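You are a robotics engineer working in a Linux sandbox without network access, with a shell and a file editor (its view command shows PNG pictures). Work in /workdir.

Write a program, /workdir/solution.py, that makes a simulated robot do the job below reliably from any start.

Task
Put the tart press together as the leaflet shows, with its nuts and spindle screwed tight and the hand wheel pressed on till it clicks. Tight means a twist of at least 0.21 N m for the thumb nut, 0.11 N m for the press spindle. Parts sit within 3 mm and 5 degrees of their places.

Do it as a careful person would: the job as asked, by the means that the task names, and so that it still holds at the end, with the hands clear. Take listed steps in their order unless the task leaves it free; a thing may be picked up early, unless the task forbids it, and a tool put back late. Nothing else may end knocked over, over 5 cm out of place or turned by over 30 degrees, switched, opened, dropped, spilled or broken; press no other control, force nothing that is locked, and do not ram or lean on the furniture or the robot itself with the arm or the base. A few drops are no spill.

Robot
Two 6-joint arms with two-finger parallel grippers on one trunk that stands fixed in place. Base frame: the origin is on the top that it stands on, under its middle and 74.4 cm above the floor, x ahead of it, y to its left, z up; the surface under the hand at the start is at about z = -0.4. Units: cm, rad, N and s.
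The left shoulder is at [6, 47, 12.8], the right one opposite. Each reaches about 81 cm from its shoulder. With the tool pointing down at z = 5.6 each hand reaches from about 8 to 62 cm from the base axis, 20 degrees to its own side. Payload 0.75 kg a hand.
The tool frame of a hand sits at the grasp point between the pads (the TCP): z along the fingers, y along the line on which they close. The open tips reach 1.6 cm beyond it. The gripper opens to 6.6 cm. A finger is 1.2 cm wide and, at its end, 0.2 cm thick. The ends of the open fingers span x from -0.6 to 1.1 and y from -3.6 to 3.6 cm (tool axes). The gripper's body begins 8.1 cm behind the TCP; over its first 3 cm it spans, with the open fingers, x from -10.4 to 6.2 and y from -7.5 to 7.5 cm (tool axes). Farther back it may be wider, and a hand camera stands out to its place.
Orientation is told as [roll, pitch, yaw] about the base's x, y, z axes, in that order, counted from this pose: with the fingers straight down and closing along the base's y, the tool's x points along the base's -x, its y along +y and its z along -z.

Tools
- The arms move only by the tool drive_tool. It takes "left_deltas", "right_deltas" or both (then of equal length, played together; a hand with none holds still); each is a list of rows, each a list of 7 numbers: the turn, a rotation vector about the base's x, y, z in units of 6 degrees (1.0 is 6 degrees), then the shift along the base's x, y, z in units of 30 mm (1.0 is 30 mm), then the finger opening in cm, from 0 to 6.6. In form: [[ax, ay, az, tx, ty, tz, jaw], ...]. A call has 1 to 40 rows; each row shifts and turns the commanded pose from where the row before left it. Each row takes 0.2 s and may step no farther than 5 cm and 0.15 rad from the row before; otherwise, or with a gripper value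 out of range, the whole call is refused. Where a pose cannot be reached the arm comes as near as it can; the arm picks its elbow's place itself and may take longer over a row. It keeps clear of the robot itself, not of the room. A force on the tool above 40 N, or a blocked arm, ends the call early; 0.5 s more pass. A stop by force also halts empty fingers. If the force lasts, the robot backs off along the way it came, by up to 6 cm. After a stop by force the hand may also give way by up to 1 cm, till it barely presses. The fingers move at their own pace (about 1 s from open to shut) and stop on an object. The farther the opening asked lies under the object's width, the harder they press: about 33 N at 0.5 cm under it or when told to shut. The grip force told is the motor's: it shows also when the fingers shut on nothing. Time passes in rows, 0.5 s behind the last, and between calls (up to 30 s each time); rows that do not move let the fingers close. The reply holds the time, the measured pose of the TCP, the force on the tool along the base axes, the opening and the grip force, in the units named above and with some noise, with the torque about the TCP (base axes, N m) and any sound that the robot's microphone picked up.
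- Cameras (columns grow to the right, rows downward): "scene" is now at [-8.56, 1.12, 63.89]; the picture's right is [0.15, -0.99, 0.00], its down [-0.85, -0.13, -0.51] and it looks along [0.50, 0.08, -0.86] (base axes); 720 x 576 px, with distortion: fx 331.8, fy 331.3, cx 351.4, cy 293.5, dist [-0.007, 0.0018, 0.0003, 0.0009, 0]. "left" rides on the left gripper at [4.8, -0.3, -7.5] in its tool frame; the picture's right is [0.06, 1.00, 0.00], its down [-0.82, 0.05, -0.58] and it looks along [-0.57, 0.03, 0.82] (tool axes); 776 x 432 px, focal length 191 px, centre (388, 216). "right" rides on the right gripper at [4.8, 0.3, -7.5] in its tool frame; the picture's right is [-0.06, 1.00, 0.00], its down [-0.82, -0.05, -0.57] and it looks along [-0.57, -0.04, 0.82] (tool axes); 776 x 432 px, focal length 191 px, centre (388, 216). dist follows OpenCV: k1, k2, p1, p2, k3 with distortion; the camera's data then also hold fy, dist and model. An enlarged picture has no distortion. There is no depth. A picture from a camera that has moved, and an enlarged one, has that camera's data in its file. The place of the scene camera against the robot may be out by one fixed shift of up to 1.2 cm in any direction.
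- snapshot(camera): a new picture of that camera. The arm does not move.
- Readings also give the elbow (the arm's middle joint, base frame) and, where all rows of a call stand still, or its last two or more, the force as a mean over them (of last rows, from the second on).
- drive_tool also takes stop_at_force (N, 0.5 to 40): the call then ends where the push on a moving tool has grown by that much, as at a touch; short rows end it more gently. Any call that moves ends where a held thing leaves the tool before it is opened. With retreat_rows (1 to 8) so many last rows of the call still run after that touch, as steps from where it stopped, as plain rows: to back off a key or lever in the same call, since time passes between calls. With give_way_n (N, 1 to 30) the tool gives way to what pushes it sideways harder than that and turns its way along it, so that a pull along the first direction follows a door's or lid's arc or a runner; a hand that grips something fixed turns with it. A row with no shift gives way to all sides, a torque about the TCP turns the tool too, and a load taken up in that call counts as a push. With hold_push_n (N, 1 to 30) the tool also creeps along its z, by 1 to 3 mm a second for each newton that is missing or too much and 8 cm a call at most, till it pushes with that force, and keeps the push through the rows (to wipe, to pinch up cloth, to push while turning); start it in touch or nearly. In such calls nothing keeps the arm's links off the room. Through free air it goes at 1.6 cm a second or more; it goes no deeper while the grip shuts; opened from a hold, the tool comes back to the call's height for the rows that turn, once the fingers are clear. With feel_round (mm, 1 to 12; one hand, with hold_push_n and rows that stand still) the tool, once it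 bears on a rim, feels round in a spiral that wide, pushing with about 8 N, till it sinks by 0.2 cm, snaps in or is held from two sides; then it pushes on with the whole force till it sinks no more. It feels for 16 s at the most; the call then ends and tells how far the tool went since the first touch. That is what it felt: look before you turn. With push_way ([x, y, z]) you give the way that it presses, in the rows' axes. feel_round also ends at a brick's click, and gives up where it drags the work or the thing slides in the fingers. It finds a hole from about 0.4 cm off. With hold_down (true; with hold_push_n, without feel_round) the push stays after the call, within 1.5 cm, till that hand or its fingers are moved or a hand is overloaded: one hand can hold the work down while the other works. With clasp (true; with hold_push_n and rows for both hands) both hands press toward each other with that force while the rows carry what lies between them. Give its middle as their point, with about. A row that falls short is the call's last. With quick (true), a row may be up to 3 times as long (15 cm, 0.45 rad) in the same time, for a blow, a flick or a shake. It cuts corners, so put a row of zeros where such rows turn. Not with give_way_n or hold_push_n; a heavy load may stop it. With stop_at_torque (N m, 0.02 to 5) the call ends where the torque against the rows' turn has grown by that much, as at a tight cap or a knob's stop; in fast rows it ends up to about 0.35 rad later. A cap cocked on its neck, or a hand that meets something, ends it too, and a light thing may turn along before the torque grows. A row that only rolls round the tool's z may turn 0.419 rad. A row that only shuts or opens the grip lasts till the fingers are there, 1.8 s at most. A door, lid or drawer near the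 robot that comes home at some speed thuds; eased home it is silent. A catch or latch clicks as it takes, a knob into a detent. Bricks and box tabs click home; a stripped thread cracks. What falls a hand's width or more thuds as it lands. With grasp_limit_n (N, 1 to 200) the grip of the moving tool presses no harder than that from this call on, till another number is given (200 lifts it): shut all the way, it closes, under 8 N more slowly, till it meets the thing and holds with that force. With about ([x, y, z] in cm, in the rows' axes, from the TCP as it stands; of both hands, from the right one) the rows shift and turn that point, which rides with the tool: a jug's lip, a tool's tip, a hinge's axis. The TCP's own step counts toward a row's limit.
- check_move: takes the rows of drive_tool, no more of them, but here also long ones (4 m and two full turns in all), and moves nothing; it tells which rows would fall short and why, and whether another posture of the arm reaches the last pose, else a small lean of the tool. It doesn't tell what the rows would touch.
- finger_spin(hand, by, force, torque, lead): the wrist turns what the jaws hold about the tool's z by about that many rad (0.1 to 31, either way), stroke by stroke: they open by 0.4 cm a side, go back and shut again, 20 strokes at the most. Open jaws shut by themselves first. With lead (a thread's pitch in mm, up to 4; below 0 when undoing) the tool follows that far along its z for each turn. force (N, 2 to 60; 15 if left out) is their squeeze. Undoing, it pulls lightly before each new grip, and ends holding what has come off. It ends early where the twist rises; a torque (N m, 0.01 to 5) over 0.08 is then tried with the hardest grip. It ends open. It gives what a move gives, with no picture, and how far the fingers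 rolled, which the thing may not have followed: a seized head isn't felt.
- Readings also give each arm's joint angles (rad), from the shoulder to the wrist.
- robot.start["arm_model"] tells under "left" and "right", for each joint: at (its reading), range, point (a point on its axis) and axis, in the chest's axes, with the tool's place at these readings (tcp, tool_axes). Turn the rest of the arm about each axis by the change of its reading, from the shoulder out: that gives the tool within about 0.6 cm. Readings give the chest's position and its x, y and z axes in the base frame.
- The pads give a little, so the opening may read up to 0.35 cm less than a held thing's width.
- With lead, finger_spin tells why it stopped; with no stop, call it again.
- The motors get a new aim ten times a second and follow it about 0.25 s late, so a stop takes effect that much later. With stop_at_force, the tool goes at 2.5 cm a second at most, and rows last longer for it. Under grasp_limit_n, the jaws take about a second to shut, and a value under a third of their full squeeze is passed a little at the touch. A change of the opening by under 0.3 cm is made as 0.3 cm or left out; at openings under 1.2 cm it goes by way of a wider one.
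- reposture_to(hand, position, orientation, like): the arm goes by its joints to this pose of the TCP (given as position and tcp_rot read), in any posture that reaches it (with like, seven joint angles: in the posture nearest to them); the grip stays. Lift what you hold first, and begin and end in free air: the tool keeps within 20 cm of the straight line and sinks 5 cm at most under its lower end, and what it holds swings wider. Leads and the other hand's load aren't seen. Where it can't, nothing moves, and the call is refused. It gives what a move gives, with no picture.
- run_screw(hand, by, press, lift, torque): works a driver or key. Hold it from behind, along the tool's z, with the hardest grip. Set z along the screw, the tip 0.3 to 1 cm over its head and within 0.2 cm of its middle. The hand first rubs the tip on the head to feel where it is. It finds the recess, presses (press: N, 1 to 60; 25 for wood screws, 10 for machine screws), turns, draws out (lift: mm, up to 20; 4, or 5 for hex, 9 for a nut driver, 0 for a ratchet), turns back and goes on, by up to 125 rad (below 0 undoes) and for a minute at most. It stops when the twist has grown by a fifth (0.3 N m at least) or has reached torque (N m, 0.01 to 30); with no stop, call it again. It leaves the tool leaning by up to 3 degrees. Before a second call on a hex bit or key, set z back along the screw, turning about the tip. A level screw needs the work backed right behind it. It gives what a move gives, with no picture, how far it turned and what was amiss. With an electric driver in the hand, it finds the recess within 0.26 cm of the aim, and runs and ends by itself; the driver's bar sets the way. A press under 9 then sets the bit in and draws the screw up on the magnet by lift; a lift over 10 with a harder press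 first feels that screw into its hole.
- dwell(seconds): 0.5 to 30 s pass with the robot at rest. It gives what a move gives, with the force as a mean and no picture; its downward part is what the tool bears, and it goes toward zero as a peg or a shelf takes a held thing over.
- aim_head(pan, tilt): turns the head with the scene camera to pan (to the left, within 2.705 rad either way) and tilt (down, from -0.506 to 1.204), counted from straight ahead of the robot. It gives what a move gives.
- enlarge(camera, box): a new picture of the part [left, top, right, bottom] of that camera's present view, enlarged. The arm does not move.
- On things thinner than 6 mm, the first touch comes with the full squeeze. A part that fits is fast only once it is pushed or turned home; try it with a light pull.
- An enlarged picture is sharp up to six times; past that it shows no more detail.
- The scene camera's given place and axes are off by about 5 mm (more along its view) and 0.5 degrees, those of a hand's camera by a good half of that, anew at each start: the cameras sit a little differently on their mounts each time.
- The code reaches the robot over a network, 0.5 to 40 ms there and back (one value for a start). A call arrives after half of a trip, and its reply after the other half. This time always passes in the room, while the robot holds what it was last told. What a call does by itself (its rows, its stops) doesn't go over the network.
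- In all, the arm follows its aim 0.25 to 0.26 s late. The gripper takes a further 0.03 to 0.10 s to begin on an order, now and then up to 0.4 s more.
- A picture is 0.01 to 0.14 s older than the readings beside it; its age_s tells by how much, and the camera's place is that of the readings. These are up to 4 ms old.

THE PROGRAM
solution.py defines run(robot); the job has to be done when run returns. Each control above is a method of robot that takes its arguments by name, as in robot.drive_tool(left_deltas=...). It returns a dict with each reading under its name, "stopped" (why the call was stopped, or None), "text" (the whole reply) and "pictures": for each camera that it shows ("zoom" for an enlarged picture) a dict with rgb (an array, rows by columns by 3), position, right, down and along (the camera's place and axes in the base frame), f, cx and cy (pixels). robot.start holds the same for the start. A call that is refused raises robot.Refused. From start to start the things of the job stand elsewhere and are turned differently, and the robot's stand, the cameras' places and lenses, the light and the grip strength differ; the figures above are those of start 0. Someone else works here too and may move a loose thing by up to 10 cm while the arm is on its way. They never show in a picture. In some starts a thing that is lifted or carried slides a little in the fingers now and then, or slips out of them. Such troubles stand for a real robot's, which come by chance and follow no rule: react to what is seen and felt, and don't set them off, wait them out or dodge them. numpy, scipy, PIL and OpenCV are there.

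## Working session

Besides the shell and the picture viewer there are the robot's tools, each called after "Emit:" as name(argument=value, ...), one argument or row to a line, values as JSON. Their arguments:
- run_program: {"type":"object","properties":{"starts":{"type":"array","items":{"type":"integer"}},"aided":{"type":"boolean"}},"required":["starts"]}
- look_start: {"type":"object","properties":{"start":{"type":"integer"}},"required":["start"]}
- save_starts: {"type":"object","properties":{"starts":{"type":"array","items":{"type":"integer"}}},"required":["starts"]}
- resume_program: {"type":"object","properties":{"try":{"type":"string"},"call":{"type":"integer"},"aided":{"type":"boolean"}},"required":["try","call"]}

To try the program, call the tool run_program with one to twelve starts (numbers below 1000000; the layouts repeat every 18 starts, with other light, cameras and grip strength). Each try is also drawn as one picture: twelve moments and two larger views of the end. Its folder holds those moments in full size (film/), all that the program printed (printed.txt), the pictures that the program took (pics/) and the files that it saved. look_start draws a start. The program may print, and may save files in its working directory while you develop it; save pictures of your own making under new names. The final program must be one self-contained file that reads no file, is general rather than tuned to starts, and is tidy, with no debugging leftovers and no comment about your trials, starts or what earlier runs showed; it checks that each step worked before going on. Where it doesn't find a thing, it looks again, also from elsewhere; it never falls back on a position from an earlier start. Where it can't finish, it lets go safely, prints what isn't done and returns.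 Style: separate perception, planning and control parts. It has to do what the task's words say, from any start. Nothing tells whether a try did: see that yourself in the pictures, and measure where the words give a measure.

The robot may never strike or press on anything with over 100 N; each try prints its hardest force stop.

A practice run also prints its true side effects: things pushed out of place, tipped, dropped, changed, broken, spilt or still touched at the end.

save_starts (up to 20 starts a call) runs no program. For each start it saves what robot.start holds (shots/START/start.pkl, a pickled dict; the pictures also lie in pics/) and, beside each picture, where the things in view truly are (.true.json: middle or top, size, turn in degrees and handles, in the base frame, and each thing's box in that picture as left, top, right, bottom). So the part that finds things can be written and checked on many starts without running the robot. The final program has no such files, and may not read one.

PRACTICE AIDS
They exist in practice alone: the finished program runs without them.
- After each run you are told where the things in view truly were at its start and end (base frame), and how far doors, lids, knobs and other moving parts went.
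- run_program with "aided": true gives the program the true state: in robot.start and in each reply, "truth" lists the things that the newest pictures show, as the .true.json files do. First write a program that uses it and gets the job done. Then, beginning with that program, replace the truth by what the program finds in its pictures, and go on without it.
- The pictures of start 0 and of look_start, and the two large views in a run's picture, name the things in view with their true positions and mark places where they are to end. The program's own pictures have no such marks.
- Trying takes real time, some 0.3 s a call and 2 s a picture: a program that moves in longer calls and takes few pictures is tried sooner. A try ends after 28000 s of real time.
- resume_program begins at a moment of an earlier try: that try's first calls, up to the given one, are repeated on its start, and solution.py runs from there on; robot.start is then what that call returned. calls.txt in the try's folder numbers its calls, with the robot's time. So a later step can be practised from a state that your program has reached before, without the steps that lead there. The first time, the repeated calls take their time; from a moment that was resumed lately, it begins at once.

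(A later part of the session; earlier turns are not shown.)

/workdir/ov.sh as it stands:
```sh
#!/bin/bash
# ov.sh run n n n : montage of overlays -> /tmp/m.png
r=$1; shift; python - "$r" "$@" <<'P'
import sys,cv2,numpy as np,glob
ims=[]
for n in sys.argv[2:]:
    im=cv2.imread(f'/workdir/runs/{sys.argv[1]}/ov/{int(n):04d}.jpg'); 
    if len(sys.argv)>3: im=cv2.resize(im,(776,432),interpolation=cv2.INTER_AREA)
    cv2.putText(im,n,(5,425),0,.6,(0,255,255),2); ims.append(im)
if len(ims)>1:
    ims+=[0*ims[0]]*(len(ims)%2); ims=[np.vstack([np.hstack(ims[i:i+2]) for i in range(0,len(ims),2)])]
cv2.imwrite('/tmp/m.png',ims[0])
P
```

```bash
cd /workdir && cat src/h_plan.py
```

```text
# ======================================================================
# Planning
# ======================================================================

# A thing's place; from what height above it the thing comes straight down; how far above it the fingers let go;
# how far the tool may lean.
Goal = collections.namedtuple("Goal", "pose rise gap tilt")
Choice = collections.namedtuple("Choice", "cost hand tool grip")
NO_CHOICE = Choice(np.inf, None, None, None)
PICK_RISE, SPIN_RISE = 3.5, 1.6
JOINT_LEVERS = np.array([45, 45, 35, 20, 20, 10])


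def cheapest(choices):
    return min(choices, key=lambda choice: choice.cost, default=NO_CHOICE)


def steps_between(start, end):
    twist = twist_between(start, end)
    count = 1 + int(np.linalg.norm(twist * (1, 1, 1, 20, 20, 20)))
    return [nudged(start, twist * (i + 1) / count) for i in range(count)]


def length_of(way):
    return np.linalg.norm(np.diff(way, axis=0) * JOINT_LEVERS, axis=1).sum()


def depth_in(mask):
    return cv2.distanceTransform(mask.astype(np.uint8), cv2.DIST_L2, 5)


def box_points(low, high, spacing):
    return np.array(list(itertools.product(*[np.linspace(a, b, 2 + int((b - a) / spacing)) for a, b in zip(low, high)])))


def box_gaps(beyond):
    """Signed distances from a box, given how far points lie beyond its sides."""
    return np.linalg.norm(np.maximum(beyond, 0), axis=-1) + np.minimum(beyond.max(-1), 0)


def body_gap(points):
    boxes = np.array(BODY_BOXES)[:, :, None]
    return box_gaps(np.maximum(boxes[:, 0] - points, points - boxes[:, 1])).min(initial=np.inf)


def finger_gap(points, narrowest, widest):
    x, y, z = points.T
    back, front, inner, outer = (np.interp(-z, -FINGER_SECTIONS[:, 0], column) for column in FINGER_SECTIONS.T[1:])
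    beyond = [np.maximum(back - x, x - front), np.maximum(narrowest / 2 + inner - abs(y), abs(y) - widest / 2 - outer),
              np.maximum(z - FINGER_SECTIONS[0, 0], FINGER_SECTIONS[-1, 0] - z)]
    return box_gaps(np.stack(beyond, 1)).min(initial=np.inf)


class Room:
    """What one arm has to keep clear of, and the ways that it can take."""

    HULL = np.concatenate([box_points(*box, 4.0) for box in BODY_BOXES])
    TRUNK = np.concatenate([box_points(*box, 1.5) for box in TRUNK_BOXES])
    PEDESTAL = Lathe([(7.0, 0), (7.0, 9), (5.5, 16), (0, 16)]).skin(1.5)
    LEAST_BEND = 0.3

    def __init__(self, world, hand, ignored=()):
        self.hand, self.arm, self.mishaps = hand, world.kinematics(hand), world.mishaps
        self.points = np.concatenate(
            [carried(world.pose(thing), thing.shape.skin) for thing in world.known()
             if thing not in ignored and thing.holder not in HANDS]
            + [self.TRUNK] + [self.PEDESTAL + arm.shoulder * (1, 1, 0) for arm in world.arms.values()])
        self.tree = cKDTree(self.points)
        walled = world.heights == WALL
        self.wall_gaps, self.heights = depth_in(~walled) - depth_in(walled), world.heights * ~walled
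        self.wide_heights = cv2.dilate(self.heights, disc(3))
        self.limits = world.arms[hand].limits + (0.06, -0.06)
        self.limits[2, 0], self.limits[4, 0] = world.arms[hand].kink + self.LEAST_BEND, 0.3
        self.limits[3] = (-2.2, 2.2)

    def solve(self, tool, margin=0.0):
        angles = self.arm.solve(tool)
        if angles is not None and within(angles, self.limits[:, 0] + margin, self.limits[:, 1] - margin):
            return angles
        return None

    def ground_gap(self, points, heights):
        return min((points[:, 2] - heights[map_index(points)]).min(),
                   map_coordinates(self.wall_gaps, (points[:, :2] - MAP_LOW).T, order=1, mode="nearest").min())

    def hand_gap(self, tool, narrowest, widest):
        points = carried(inverse(tool), self.points)
        points = points[within(points, (-14, -10, -19), (9, 10, 4))]
        return min(body_gap(points) - 0.2, finger_gap(points, narrowest, widest),
                   self.ground_gap(carried(tool, self.HULL), self.heights) - 0.6,
                   self.ground_gap(carried(tool, np.concatenate(finger_pieces(widest))), self.heights) * 10, 2.0)

    def zone_gap(self, angles, opening):
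        """How far the hand is from where the robot would hold it back, going by its motors."""
        arm = self.arm.arm
        centres = carried(inverse(arm.forward(angles)), FOOT_ZONE + arm.shoulder * (1, 1, 0))
        return min(body_gap(centres) + 1.0, finger_gap(centres, 0, opening + 1.1)) - ZONE_RADIUS

    def arm_gap(self, angles, opening):
        shoulder, _, elbow, wrist = self.arm.joints(angles)[:4]
        line = np.concatenate([np.linspace((shoulder + elbow) / 2, elbow, 5), np.linspace(elbow, wrist, 11)])
        return min(self.tree.query(line, distance_upper_bound=8)[0].min() - 3.8,
                   self.ground_gap(line, self.wide_heights) - 3.5, self.zone_gap(angles, opening),
                   body_gap(carried(inverse(self.arm.forward(angles)), line[:-3])) - 2.6, 2.0)

    def load_gap(self, frame, shape):
        points = carried(frame, shape.skin[::4])
        return min(self.tree.query(points, distance_upper_bound=3)[0].min() - 0.3, self.ground_gap(points, self.heights))

    def above(self, tool, rise):
        """The pose from which the tool comes down: straight above, but a little outward where the arm's foot is near."""
        way = (tool[:3, 3] - self.arm.shoulder) * (1, 1, 0)
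        return shifted(tool, rise * (UP + unit(way) * np.interp(np.linalg.norm(way), (13, 19), (0.5, 0))))

    def cost(self, tool, rise, narrowest, widest):
        """How awkward it is to come down to a pose of the tool; infinite if that cannot be done."""
        ends = [self.solve(tool, 0.04), self.solve(self.above(tool, rise), 0.02)]
        if ends[0] is None or ends[1] is None or np.abs(ends[0] - ends[1]).max() > 1.2:
            return np.inf
        gap = self.hand_gap(tool, narrowest, widest)
        arm_gap = min(self.arm_gap(angles, widest) for angles in ends) if gap > 0.08 else 0.0
        if arm_gap < 0.3 or self.hand_gap(self.above(tool, rise), narrowest, widest) < 0:
            return np.inf
        margins = np.minimum(np.min(ends, 0) - self.limits[:, 0], self.limits[:, 1] - np.max(ends, 0))
        return (0.3 / max(self.hand_gap(raised(tool, 1.0), narrowest, widest), 0.08) + 0.02 / gap
                + (0.05 / (margins + 0.03)).sum() + 2.0 * max(0.45 - (np.min(ends, 0) - self.limits[:, 0])[2], 0)
                + 0.1 * abs(ends[0][3]) + 0.03 * abs(ends[0][5]) + 4.0 * max(1.3 - arm_gap, 0)
                + sum(0.8 * np.exp(-3 * ((ends[1] - angles) ** 2).sum()) for angles in self.mishaps))

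    def rolls(self, angles, opening):
        """The ends of the free turn of the last joint."""
        def is_free(roll):
            rolled = np.r_[angles[:5], roll]
            tool = raised(self.arm.forward(rolled), 1.0)
            return min(self.hand_gap(tool, opening, opening), self.arm_gap(rolled, opening)) > 0.5

        return [[angles[5], *itertools.takewhile(is_free, np.linspace(angles[5], end, 30)[1:])][-1] for end in (-2.6, 2.6)]

    def line(self, start, end):
        """Angles along a straight line between two poses of the tool, as far as it can be followed."""
        steps = (self.solve(tool, -0.05) for tool in steps_between(start, end))
        return list(itertools.takewhile(lambda angles: angles is not None, steps))

    def posture(self, bearing, reach, height, yaw=0.0, tilt=0.0):
        """A pose of the tool, told from the shoulder."""
        place = self.arm.shoulder * (1, 1, 0) + about_z(bearing) @ (reach, 0, height)
        return pose(place, about_z(bearing) @ about_y(-tilt) @ about_z(yaw) @ FINGERS_DOWN)


class Router:
    """Finds a free way between two sets of angles, as the corners of straight lines in the joints."""

    def __init__(self, room, start, end, opening, load):
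        self.room, self.opening, self.load = room, opening, load
        self.ends = [(angles, min(gap - 0.1, 0.65 * gap)) for angles in (start, end) for gap in [self.gap(angles)]]
        self.is_free = functools.lru_cache(maxsize=None)(self._is_free)

    def gap(self, angles):
        room, tool = self.room, self.room.arm.forward(angles)
        return min(room.hand_gap(tool, self.opening, self.opening), room.arm_gap(angles, self.opening) + 0.4,
                   room.load_gap(tool @ self.load.local, self.load.shape) if self.load else np.inf)

    def _is_free(self, a, b):
        """Whether a line keeps a good gap, which may shrink toward that at the way's ends."""
        steps = np.linspace(b, a, 3 + int(length_of([a, b]) / 2))
        return all(self.gap(steps[i]) >= min([1.5] + [gap + 0.12 * length_of([steps[i], at]) for at, gap in self.ends])
                   for i in sorted(range(len(steps)), key=lambda i: i % 4))

    def is_open(self, way):
        return all(self.is_free(tuple(a), tuple(b)) for a, b in zip(way, way[1:]))

    def ways_up(self, angles):
        """The plain ways from a posture into the open: straight up, and on to postures high over the table."""
        room, tool = self.room, self.room.arm.forward(angles)
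        reach = flat_distance(tool[:3, 3], room.arm.shoulder)
        lifts = [room.solve(raised(tool, height - tool[2, 3])) for height in (14, 22, 29) if height > tool[2, 3] + 1]
        swing = np.clip(np.mean([at[0] for at, _ in self.ends]) - angles[0], -0.3, 0.3)
        hubs = [room.solve(room.posture(angles[0] + turn, hub, height))
                for turn, hub, height in ((0, np.clip(reach - 4, 22, 48), 24), (0, np.clip(reach - 8, 26, 42), 32),
                                          (0, 24, 24), (swing, np.clip(reach - 4, 22, 44), 26))]
        lifts = [lift for lift in lifts if lift is not None and np.abs(lift - angles).max() < 2]
        hubs = [np.r_[hub[:5], roll] for hub in hubs if hub is not None for roll in (angles[5], 0)]
        return ([[angles]] + [[angles, stop] for stop in lifts + hubs]
                + [[angles, lift, hub] for lift in lifts[-2:] for hub in hubs])

    def grope(self, angles, dice):
        """A way of random steps that leads higher and into more room."""
        way = [angles]
        for _ in range(dice.integers(1, 5)):
            steps = np.clip(way[-1] + dice.normal(0, 1, (60, 6)) * dice.uniform(1, 5, (60, 1)) / JOINT_LEVERS,
                            *self.room.limits.T)
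            steps = sorted(steps, key=lambda step: -self.room.arm.forward(step)[2, 3] - 5 * self.gap(step))
            way += itertools.islice((step for step in steps if self.is_open([way[-1], step])), 1)
        return way

    def route(self):
        dice, stems = np.random.default_rng(len(self.room.mishaps)), [[angles] for angles, _ in self.ends]
        outs, backs = [], []
        for _ in range(8):
            for ways, stem in zip((outs, backs), stems):
                ways += [stem[:-1] + way for way in self.ways_up(stem[-1])]
            pairs = sorted(itertools.product(outs, backs), key=lambda pair: length_of(pair[0] + pair[1][::-1]))
            for out, back in pairs:
                if self.is_open(out) and self.is_open(back) and self.is_open([out[-1], back[-1]]):
                    return out[1:] + back[::-1]
            for ways in (outs, backs):
                ways[:] = [way for way in ways if dice.random() < 0.4 and self.is_open(way)]
            stems = [self.grope(angles, dice) for angles, _ in self.ends]
        raise Setback(f"there is no free way for the {self.room.hand} arm")


def openings(grip):
    """The opening of the fingers on a part, and as they come and go."""
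    return grip.width, min(grip.width + grip.slack, 6.6)


def spins(shape, frame, step):
    """The turns about its own axis after which a thing offers the same sides to level fingers."""
    if not shape.round:
        return np.array([0, np.pi])
    if abs(frame[2, 2]) < 0.9:
        return np.arctan2(frame[2, 1], frame[2, 0]) + np.add.outer((0, np.pi), (0, 0.2, -0.2, 0.4, -0.4)).ravel()
    return np.arange(0, 2 * np.pi, step)


def grasp(grip, frame, tilt, along=0.0, centred=False):
    """The tool's pose that grips a thing across its y axis, leaning by tilt about that axis."""
    pad = np.array([0.0 if centred else 0.25, 0, FINGER_SECTIONS[0, 0] - grip.depth])
    tool = frame @ pose((along, 0, grip.height), about_y(tilt) @ FINGERS_DOWN) @ pose(-pad)
    return raised(tool, max(0.0, 0.05 - tip_height(tool, grip.width)))


class Planner:
    """Chooses hands, grasps and stopovers that bring one thing to its goal."""

    def __init__(self, world, thing):
        self.thing, self.bare, self.usual = thing, world.bare, GRIPS[thing.kind]
        self.rooms = {hand: Room(world, hand, [thing]) for hand in HANDS}
        self.rests = sorted(thing.shape.rests + [thing.shape.tipped(np.pi / 2)] * (thing.kind in ("tin", "punch")),
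                            key=lambda rest: -rest[2, 2])
        self.fair_cost = 2.9 + 2 * thing.stopovers + 2.2 * (thing.kind == "spindle")

    def taking(self, hand, grip, frame, tilt, along=0.0):
        tools = [grasp(grip, frame @ upright((0, 0, 0), spin), tilt, along) for spin in spins(self.thing.shape, frame, 0.17)]
        return cheapest(Choice(self.rooms[hand].cost(tool, PICK_RISE, *openings(grip)) + 2 * abs(tool[2, 1]), hand, tool, grip)
                        for tool in tools)

    def placing(self, hand, grip, held, goal, spares=(0.0, 0.3)):
        """The best pose of the tool from which the thing, held in some way, comes straight down on a goal.
        The hand must have room down to the first spare height over that or, at a cost, to a later one."""
        for i, gap in enumerate(np.add(goal.gap, spares)):
            tools = [raised(goal.pose, gap) @ upright((0, 0, 0), spin) @ inverse(held)
                     for spin in spins(self.thing.shape, np.eye(4), 0.085)]
            choice = cheapest(Choice(self.rooms[hand].cost(tool, goal.rise - gap, *openings(grip)) + i, hand,
                                     raised(tool, goal.rise - gap), grip) for tool in tools if abs(tool[2, 1]) < 0.3)
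            if choice.cost < np.inf:
                return choice
        return NO_CHOICE

    def hovering(self, goal):
        """The same for the thing as it is held now."""
        return self.placing(self.thing.holder, self.thing.grip, self.thing.local, goal, (0.25, 0.55))

    def direct(self, grip, frame, goal):
        """The best grasp with which the thing goes from a pose to its goal in one move."""
        best = NO_CHOICE
        for tilt, hand in itertools.product(np.radians([0, 12, -12, 24, -24, 36, -36, 45, -45, 54, -54, 63, -63]), HANDS):
            if abs(tilt) > goal.tilt or 3 * abs(tilt) + 1 > best.cost:
                break
            taking = self.taking(hand, grip, frame, tilt)
            if taking.cost < best.cost:
                cost = taking.cost + self.placing(hand, grip, inverse(taking.tool) @ frame, goal).cost + 3 * abs(tilt)
                best = cheapest([best, taking._replace(cost=cost)])
        return best

    def reaching(self, frame):
        """The best way to have the fingers round the thing at some pose."""
        return cheapest(choice._replace(cost=choice.cost + 3 * abs(tilt))
                        for tilt, hand in itertools.product(np.radians([0, 8, -8, 16, -16, 28, -28]), HANDS)
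                        for choice in [self.taking(hand, self.usual, frame, tilt)])

    def spots(self, hand, goal):
        """Free places on the table, first those that lie well for this hand and for the one nearest to the goal."""
        shoulders = [self.rooms[hand].arm.shoulder,
                     min((room.arm.shoulder for room in self.rooms.values()),
                         key=lambda shoulder: flat_distance(shoulder, goal.pose[:3, 3]))]
        free = self.bare.copy()
        free[map_index(self.rooms[hand].points)] = False
        space = depth_in(free)
        costs = (2.0 * np.maximum(15 - np.linalg.norm(MAP_CELLS, axis=2), 0) + np.maximum(8 - MAP_CELLS[..., 0], 0)
                 - 2.0 * np.minimum(space, self.thing.shape.bound + 4))
        for shoulder in shoulders:
            costs += np.maximum(np.abs(np.linalg.norm((MAP_CELLS - shoulder)[..., :2], axis=2) - 40) - 7, 0)
        costs[space < min(self.thing.shape.radius, 4) + 2.5] = np.inf
        for _ in range(14):
            best = np.unravel_index(np.argmin(costs), MAP_SIZE)
            if np.isfinite(costs[best]):
                yield MAP_CELLS[best]
                costs[np.linalg.norm(MAP_CELLS - MAP_CELLS[best], axis=2) < 6] = np.inf

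    def can_right(self, frame):
        """Whether the thing, toppled at some pose, offers a grasp with which it can be set more upright."""
        tilt = max(angle_between(frame[:3, 2], UP) - 0.8, 0)
        return any(self.taking(hand, self.usual, frame, side * tilt).cost < 3 for hand in HANDS for side in (1, -1))

    def stopover(self, hand, grip, held, goal, rest, most_cost):
        """A place on the table for a held thing, from which it can be set more upright or taken on to its goal."""
        shape, room = self.thing.shape, self.rooms[hand]
        standing = rest[2, 2] > 0.99
        yaws = [0.0] if shape.round and standing else np.arange(0, np.pi * (2 - standing), np.pi / 6)
        for spot, yaw in itertools.product(self.spots(hand, goal), yaws):
            stop = Goal(upright(spot, yaw) @ rest, PICK_RISE, 0.0, np.pi)
            skin = carried(stop.pose, shape.skin)
            if (self.bare[map_index(skin)].all() and room.tree.query(skin, distance_upper_bound=2)[0].min() > 1.5
                    and self.placing(hand, grip, held, stop, [0.2]).cost < 2.5
                    and (not most_cost or (self.direct(self.usual, stop.pose, goal).cost < most_cost
                                           if rest is self.rests[0] else self.can_right(stop.pose)))):
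                return stop
        return None

    def indirect(self, grip, frame, goal, most_cost):
        """A grasp that brings the thing to a stopover: nearer to its goal, more upright, or better to get at."""
        shape = self.thing.shape
        lean = angle_between(frame[:3, 2], UP)
        tilts = np.radians(np.arange(-180, 180, 9))
        alongs = (0.0,) if shape.round else np.arange(-6.0, 6.1, 1.5)
        takings = [(abs(tilt), choice._replace(cost=choice.cost + 0.5 * abs(along)))
                   for tilt, along, hand in itertools.product(tilts[np.abs(np.abs(tilts) - lean) < 1.1], alongs, HANDS)
                   for choice in [self.taking(hand, grip, frame, tilt, along)] if choice.cost < np.inf]
        for rest in self.rests:
            next_lean = angle_between(rest[:3, 2], UP)
            fitting = [choice._replace(cost=choice.cost + 2 * max(abs(tilt - lean), abs(tilt - next_lean)))
                       for tilt, choice in takings if abs(tilt - next_lean) < 1.1]
            if rest is self.rests[0] or next_lean < lean - 0.8 or next_lean < lean + 0.3 and most_cost == np.inf:
                for choice in sorted(fitting, key=lambda choice: choice.cost)[:6 if most_cost == np.inf else 2]:
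                    if self.stopover(choice.hand, grip, inverse(choice.tool) @ frame, goal, rest, most_cost):
                        return choice
        return None

    def first_grasp(self, frame, goal):
        """The grasp to begin with: for a single move, unless that is awkward and a stopover is to be had."""
        usual = self.usual._replace(depth=0.25) if self.thing.holder and self.thing.kind == "tin" else self.usual
        for grip in [usual] + [SHANK_GRIP] * (self.thing.kind == "spindle") + [usual._replace(slack=0.6)]:
            choice = self.direct(grip, frame, goal)
            if choice.cost > self.fair_cost:
                choice = self.indirect(grip, frame, goal, choice.cost - 0.8) or choice
            if choice.cost < np.inf:
                break
        return choice

    def next_stop(self, goal):
        """Where the held thing goes next: to its goal, or to a stopover."""
        thing = self.thing
        tilt = angle_between(thing.local[:3, 2], -UP)
        cost = np.inf if thing.suspect or tilt > goal.tilt + 0.15 else self.hovering(goal).cost + 3 * tilt
        if cost > self.fair_cost - 0.4:
            for rest in self.rests if cost == np.inf else self.rests[:1]:
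                stop = self.stopover(thing.holder, thing.grip, thing.local, goal, rest, cost - 0.4)
                if stop:
                    return stop
        return goal if cost < np.inf else self.any_stop()

    def any_stop(self):
        """Some place on the table near the hand for what it holds."""
        thing = self.thing
        near = Goal(pose(self.rooms[thing.holder].arm.shoulder), 0, 0, 0)
        for rest in self.rests:
            stop = self.stopover(thing.holder, thing.grip, thing.local, near, rest, None)
            if stop:
                return stop
        raise Setback(f"there is no place for the {thing.kind}")

    def spinning(self, frame):
        """The grasp from which the last joint turns a part on its thread; it leans only as far as the reach asks."""
        choices = []
        for (hand, room), lean in itertools.product(self.rooms.items(), np.radians(np.arange(13))):
            way = frame[:3, 3] - room.arm.shoulder
            aim = upright(frame[:3, 3] + UP * (0.2 + lean), np.arctan2(way[1], way[0]))
            tool = grasp(self.usual, aim, -lean, centred=True)
            choices.append(Choice(room.cost(tool, SPIN_RISE, *openings(self.usual)) + 12 * lean, hand, tool, self.usual))
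        if cheapest(choices).cost == np.inf:
            raise Setback(f"no hand can turn the {self.thing.kind}")
        return cheapest(choices)
```

```bash
cd /workdir && cat dev/debug.py | cut -c1-220; tail -40 runs/039_start41/log.txt | cut -c1-200
```

```text
# ---- development hooks
import pickle, time, traceback, os, sys
np.set_printoptions(suppress=True, linewidth=200, precision=2)
DBG = dict(n=0, t0=time.time(), t=0, pic=0)
def log(*a):
    with open('log.txt', 'a') as f: print(f"{DBG['n']}|{DBG['t']:.0f}", *a, file=f)
class Spy:
    def __init__(s, r): s.r = r; s.start = r.start; s.Refused = r.Refused
    def __getattr__(s, name):
        def f(**k):
            DBG['n'] += 1; r = getattr(s.r, name)(**k); DBG['t'] = r.get('time_s', DBG['t'])
            odd = {a: b for a, b in r.items() if not a.startswith(('left', 'right', 'chest', 'head', 'time', 'text', 'pictures', 'truth', 'stopped', 'stops so'))}
            if r.get('stopped') or odd and name not in ('enlarge', 'snapshot') or 'sound' in r['text'] or 'hear' in r['text']:
                log('!', name, {a: b for a, b in k.items() if 'deltas' not in a}, r.get('stopped'), odd, r['text'].split('time_s')[0][:400])
            if 'truth' in r: DBG['truth'] = r['truth']
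            return r
        return f
def draw(w, pic, met):
    im = pic.rgb.copy(); back = inverse(w.camera(pic))
    cv2.drawContours(im, cv2.findContours(pic.covered, cv2.RETR_LIST, cv2.CHAIN_APPROX_SIMPLE)[0], -1, (0, 160, 255), 1)
    for t in w.known():
        e = w.shown_edges(pic, t.shape, w.pose(t), t)[0]
        if not len(e): continue
        px = pic.pixels(carried(back @ w.pose(t), e[:, :3]))
        for p, k in zip(px, e[:, 9]): cv2.circle(im, tuple(np.rint(p * 8).astype(int)), 5, (255, 0, 255) if k == 1 else (0, 255, 255), -1, cv2.LINE_AA, 3)
        if t in met:
            for c, k in (((0, 0, 0), 3), ((255, 255, 255), 1)): cv2.putText(im, f'{t.kind} {met[t]:.2f}', (int(px[:, 0].min()), max(12, int(px[:, 1].min()) - 3)), 0, .42, c, k)
    os.makedirs('ov', exist_ok=True); cv2.imwrite(f"ov/{DBG['n']:04d}.jpg", im[..., ::-1])
def wrap(cls, name, before=None, after=None):
    old = getattr(cls, name)
    def new(self, *a, **k):
        c = before(self, *a, **k) if before else None
        r = old(self, *a, **k)
        if after: after(self, r, c, *a, **k)
        return r
    setattr(cls, name, new)
U = np.array([10, 10, 10, 57.3, 57.3, 57.3])
def f1(v): return '[' + ' '.join(f'{x:.1f}' for x in v) + ']'
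def told(T): return f1(np.r_[T[:3, 3] * 10, np.degrees(np.arcsin(T[:2, 2])), np.degrees(yaw_of(T))])
wrap(Worker, 'picture', after=lambda s, r, c, *a, **k: DBG.update(last=r))
def after_look(s, r, c, hand, focus=(), *a, **k):
    draw(s.world, DBG['last'], r); w = s.world
    log('  look', 'tool', f1(twist_between(c[0], hand.tool) * U), f"base {r.get(w.base, 0):.2f}", f1((twist_between(c[1], w.pose(w.base)) * U)[[0, 1, 5]]), *[f"{t.kind} {r.get(t, 0):.2f} {f1(twist_between(p, t.local) * U
wrap(Worker, 'look', lambda s, hand, focus=(), *a, **k: (hand.tool, s.world.pose(s.world.base), [t.local for t in focus]), after_look)
def after_detect(s, r, c, view, *a, **k):
    pic = view.picture
    draw(s.world, pic, {}); log('detect', pic.camera, 'missing', [t.kind for t in s.world.things if not t.known], 'new', *[f'{t.kind}{f1(s.world.pose(t)[:2, 3])}{t.score:.2f}' for t in s.world.known() if t not in c])
wrap(Worker, 'detect', lambda s, *a, **k: s.world.known(), after_detect)
wrap(Worker, 'calibrate', after=lambda s, r, c, h: log('calibrated', h.name, np.degrees(s.world.mean[s.world.slots['offsets', h.name]]), s.world.mean[s.world.slots['mount', h.name]] * U, s.world.doubt(h.name) * U))
wrap(Worker, 'descend', lambda s, *a: DBG['n'], lambda s, r, c, h, t, p, z, *a: log('  desc', DBG['n'] - c, f'to {z:.2f} got {r:.2f}', f1((h.miss(t, p) * U)[[0, 1, 3, 4, 5]]), f1(h.reply[h.name + '_ft_force'])))
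wrap(Fitter, 'grip', lambda s, t, c, *a: log('take', t.kind, c.hand, f'cost {c.cost:.1f}', told(c.tool), f1(s.room(s.hands[c.hand]).solve(c.tool))), lambda s, r, c, t, *a: log('  took', f'{r.opening:.2f}', r.reply[r.name
wrap(Fitter, 'release', lambda s, h, *a: h.load, lambda s, r, c, *a: log('put', c.kind, c.holder and 'on ' + getattr(c.holder, 'kind', 'hand'), told(c.local)))
def rec(s, r, c, control, **k):
    with open('rec.pkl', 'ab') as f: pickle.dump(dict(n=DBG['n'], hand=s.name, control=control, by=sys._getframe(3).f_code.co_name, aim=s.aim.copy(), q=s.angles.copy(), tool=s.tool, load=s.load and s.load.kind, r={a: b f
wrap(Hand, 'call', after=rec)
wrap(World, 'forget', lambda s, t: log('FORGET', t.kind, told(s.pose(t))))
_si = Setback.__init__
def _sinit(s, *a): _si(s, *a); log('SETBACK', *a)
Setback.__init__ = _sinit
def save(s, *a, **k):
    w = s.world; ix = lambda h: w.things.index(h) if isinstance(h, Thing) else h
    os.makedirs('st', exist_ok=True); log('STEP', *[getattr(x, 'kind', x) for x in a])
    pickle.dump(dict(n=DBG['n'], start=s.robot.start if not os.path.exists('st/first.pkl') else None, mean=w.mean, cov=w.covariance, angles=w.angles, openings=w.openings, things=[(ix(t.holder), t.local, t.known, t.place)
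    if not os.path.exists('st/first.pkl'): os.link(f"st/{DBG['n']}.pkl", 'st/first.pkl')
def restore(robot, path):
    d = pickle.load(open(path, 'rb')); robot.start = pickle.load(open(os.path.dirname(path) + '/first.pkl', 'rb'))['start']; s = Fitter(robot); w = s.world
    w.mean, w.covariance, w.angles, w.openings, (w.heights, w.bare), DBG['n'] = d['mean'], d['cov'], d['angles'], d['openings'], d['terrain'], d['n']
    if d['done'] is not None: s.done = d['done']
    for t, (h, t.local, t.known, t.place) in zip(w.things, d['things']): t.holder = w.things[h] if isinstance(h, int) else h
    for n, h in s.hands.items(): h.aim, h.jaw = d['hands'][n]
    return s
wrap(Fitter, 'accomplish', lambda s, st, x: s.is_done(st, x) or save(s, st, x))
wrap(Fitter, 'recover', after=lambda s, *a: save(s, 'recovered'))
wrap(Fitter, 'tighten', lambda s, *a: DBG['n'], lambda s, r, c, h, t, *a: log('tighten', r, DBG['n'] - c, h.twist, told(t.local), f'lean {np.degrees(angle_between(-h.tool[:3, 2], UP)):.0f}', f1(h.angles)))
wrap(Worker, 'rummage', lambda s, t, *a: t.score, lambda s, r, c, t, *a: t.score > c and log('RUMMAGED', t.kind, told(t.local), t.score))
wrap(Fitter, 'steady', lambda s, *a: DBG['n'], lambda s, r, c, *a: DBG['n'] - c > 1 and log('  steady', DBG['n'] - c))
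wrap(Fitter, 'press', after=lambda s, r, c, t, *a: log('pressed', told(t.local)))
def print(*a, **k):
    if k or not str(a[0]).startswith('Setback'): __import__('builtins').print(*a, **k)
wrap(Fitter, 'assemble', after=lambda s, *a: save(s))
_run = run
def run(robot):
    try:
        if RESUME: (globals().get('experiment') or Fitter.assemble)(restore(Spy(robot), RESUME))
        else: _run(Spy(robot))
    except Exception: log(traceback.format_exc()[-900:]); print('EXC')
    log('END real', round(time.time() - DBG['t0']), 'cpu', round(time.process_time()), 'MB', __import__('resource').getrusage(0).ru_maxrss // 1000)
780|996   desc 6 to 0.00 got 0.01 [0.2 0.0 -0.1 0.4 -0.2] [2.3 0.2 6.8]
782|998   took 3.56 33.4
784|1000   look tool [0.3 0.1 0.1 -0.1 -0.1 0.1] base 0.76 [-0.1 0.0 -0.0] bridge 0.90 [0.1 0.1 0.5 0.3 0.0 0.0]
786|1004   look tool [0.4 0.1 0.1 0.0 0.1 -0.0] base 0.00 [0.0 0.0 0.0] bridge 0.91 [0.0 0.0 -0.0 0.1 -0.2 0.0]
789|1008   desc 3 to 3.55 got 3.47 [0.8 0.3 -0.2 -0.3 -0.0] [8.6 -11.5 -1.2]
790|1008   look tool [0.1 0.1 0.0 0.0 0.1 0.0] base 0.00 [0.0 0.0 0.0] bridge 0.91 [0.0 0.0 0.1 -0.0 0.0 -0.0]
793|1011   desc 3 to 2.65 got 2.69 [0.3 0.2 -0.2 -0.3 -0.1] [12.7 -17.0 2.9]
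803|1021   desc 10 to -0.60 got -0.04 [0.1 0.1 1.5 1.1 -0.3] [9.1 -11.0 13.5]
807|1025   look tool [0.0 -0.1 0.3 -0.0 -0.1 0.0] base 0.90 [0.6 0.0 0.0] bridge 0.83 [2.2 -0.9 2.4 -1.3 -1.3 -0.2]
807|1025 put bridge on base [2.2 -0.9 142.9 -1.3 1.3 -0.2]
808|1026 SETBACK the bridge doesn't sit in its place
809|1028 STEP recovered
809|1028 SETBACK the bridge doesn't sit in its place
810|1029 STEP recovered
810|1029 SETBACK the bridge doesn't sit in its place
810|1029 STEP recovered
810|1029 SETBACK the bridge doesn't sit in its place
810|1029 STEP recovered
810|1029 SETBACK the bridge doesn't sit in its place
810|1029 STEP recovered
810|1029 SETBACK the bridge doesn't sit in its place
810|1029 STEP recovered
810|1029 SETBACK the bridge doesn't sit in its place
810|1029 STEP recovered
810|1029 SETBACK the bridge doesn't sit in its place
810|1029 STEP recovered
810|1029 SETBACK the bridge doesn't sit in its place
810|1029 STEP recovered
810|1029 SETBACK the bridge doesn't sit in its place
810|1029 STEP recovered
810|1029 SETBACK the bridge doesn't sit in its place
810|1029 STEP recovered
810|1029 SETBACK the bridge doesn't sit in its place
810|1029 STEP recovered
810|1029 SETBACK the bridge doesn't sit in its place
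810|1029 STEP recovered
810|1029 SETBACK the bridge doesn't sit in its place
810|1029 STEP recovered
810|1029 STEP
811|1034 END real 1439 cpu 86 MB 358
```

```bash
cd /workdir && ./ov.sh 039_start41 807 && ls runs/039_start41 && tail -5 runs/039_start41/printed.txt | cut -c1-1500; grep -h "put bridge" runs/03[5-9]_*/log.txt | grep "on base"
```

```text
calls.txt
film
film.png
log.txt
ov
pics
printed.txt
rec.pkl
solution.py
st
Not fitted: bridge, nut, nut, spindle, wheel.
802|1252 put bridge on base [0.5 0.1 140.2 0.0 -0.4 0.2]
720|947 put bridge on base [-0.5 -0.9 140.5 -0.2 -0.1 0.1]
739|950 put bridge on base [-0.0 -0.2 140.3 -0.0 0.0 0.1]
670|840 put bridge on base [-0.6 -0.1 138.5 0.2 0.7 179.6]
702|909 put bridge on base [0.4 -0.4 140.7 -0.0 -0.1 -0.0]
877|1178 put bridge on base [-0.5 -0.2 139.6 -0.2 -0.6 -0.1]
742|975 put bridge on base [0.5 0.3 140.0 0.2 -0.0 -179.9]
718|965 put bridge on base [1.5 -0.9 141.9 -0.6 0.8 179.8]
757|1052 put bridge on base [0.0 0.4 140.4 0.0 0.3 180.0]
790|1009 put bridge on base [0.9 -0.2 140.2 0.1 0.3 0.0]
807|1025 put bridge on base [2.2 -0.9 142.9 -1.3 1.3 -0.2]
917|1254 put bridge on base [0.4 -0.1 140.2 0.1 -0.3 0.0]
1015|1380 put bridge on base [-0.3 -0.6 140.0 0.1 -0.3 179.9]
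965|1313 put bridge on base [0.6 -0.3 140.2 0.2 -0.4 -180.0]
704|904 put bridge on base [0.4 -0.3 140.6 0.0 -0.4 180.0]
770|949 put bridge on base [-0.1 -0.0 140.2 0.1 -0.6 179.9]
698|892 put bridge on base [-0.2 -0.3 139.7 0.2 -0.0 -0.0]
975|1269 put bridge on base [0.4 -0.5 140.9 0.0 -0.0 0.2]
802|1006 put bridge on base [1.4 0.1 140.2 0.1 0.3 0.0]
```

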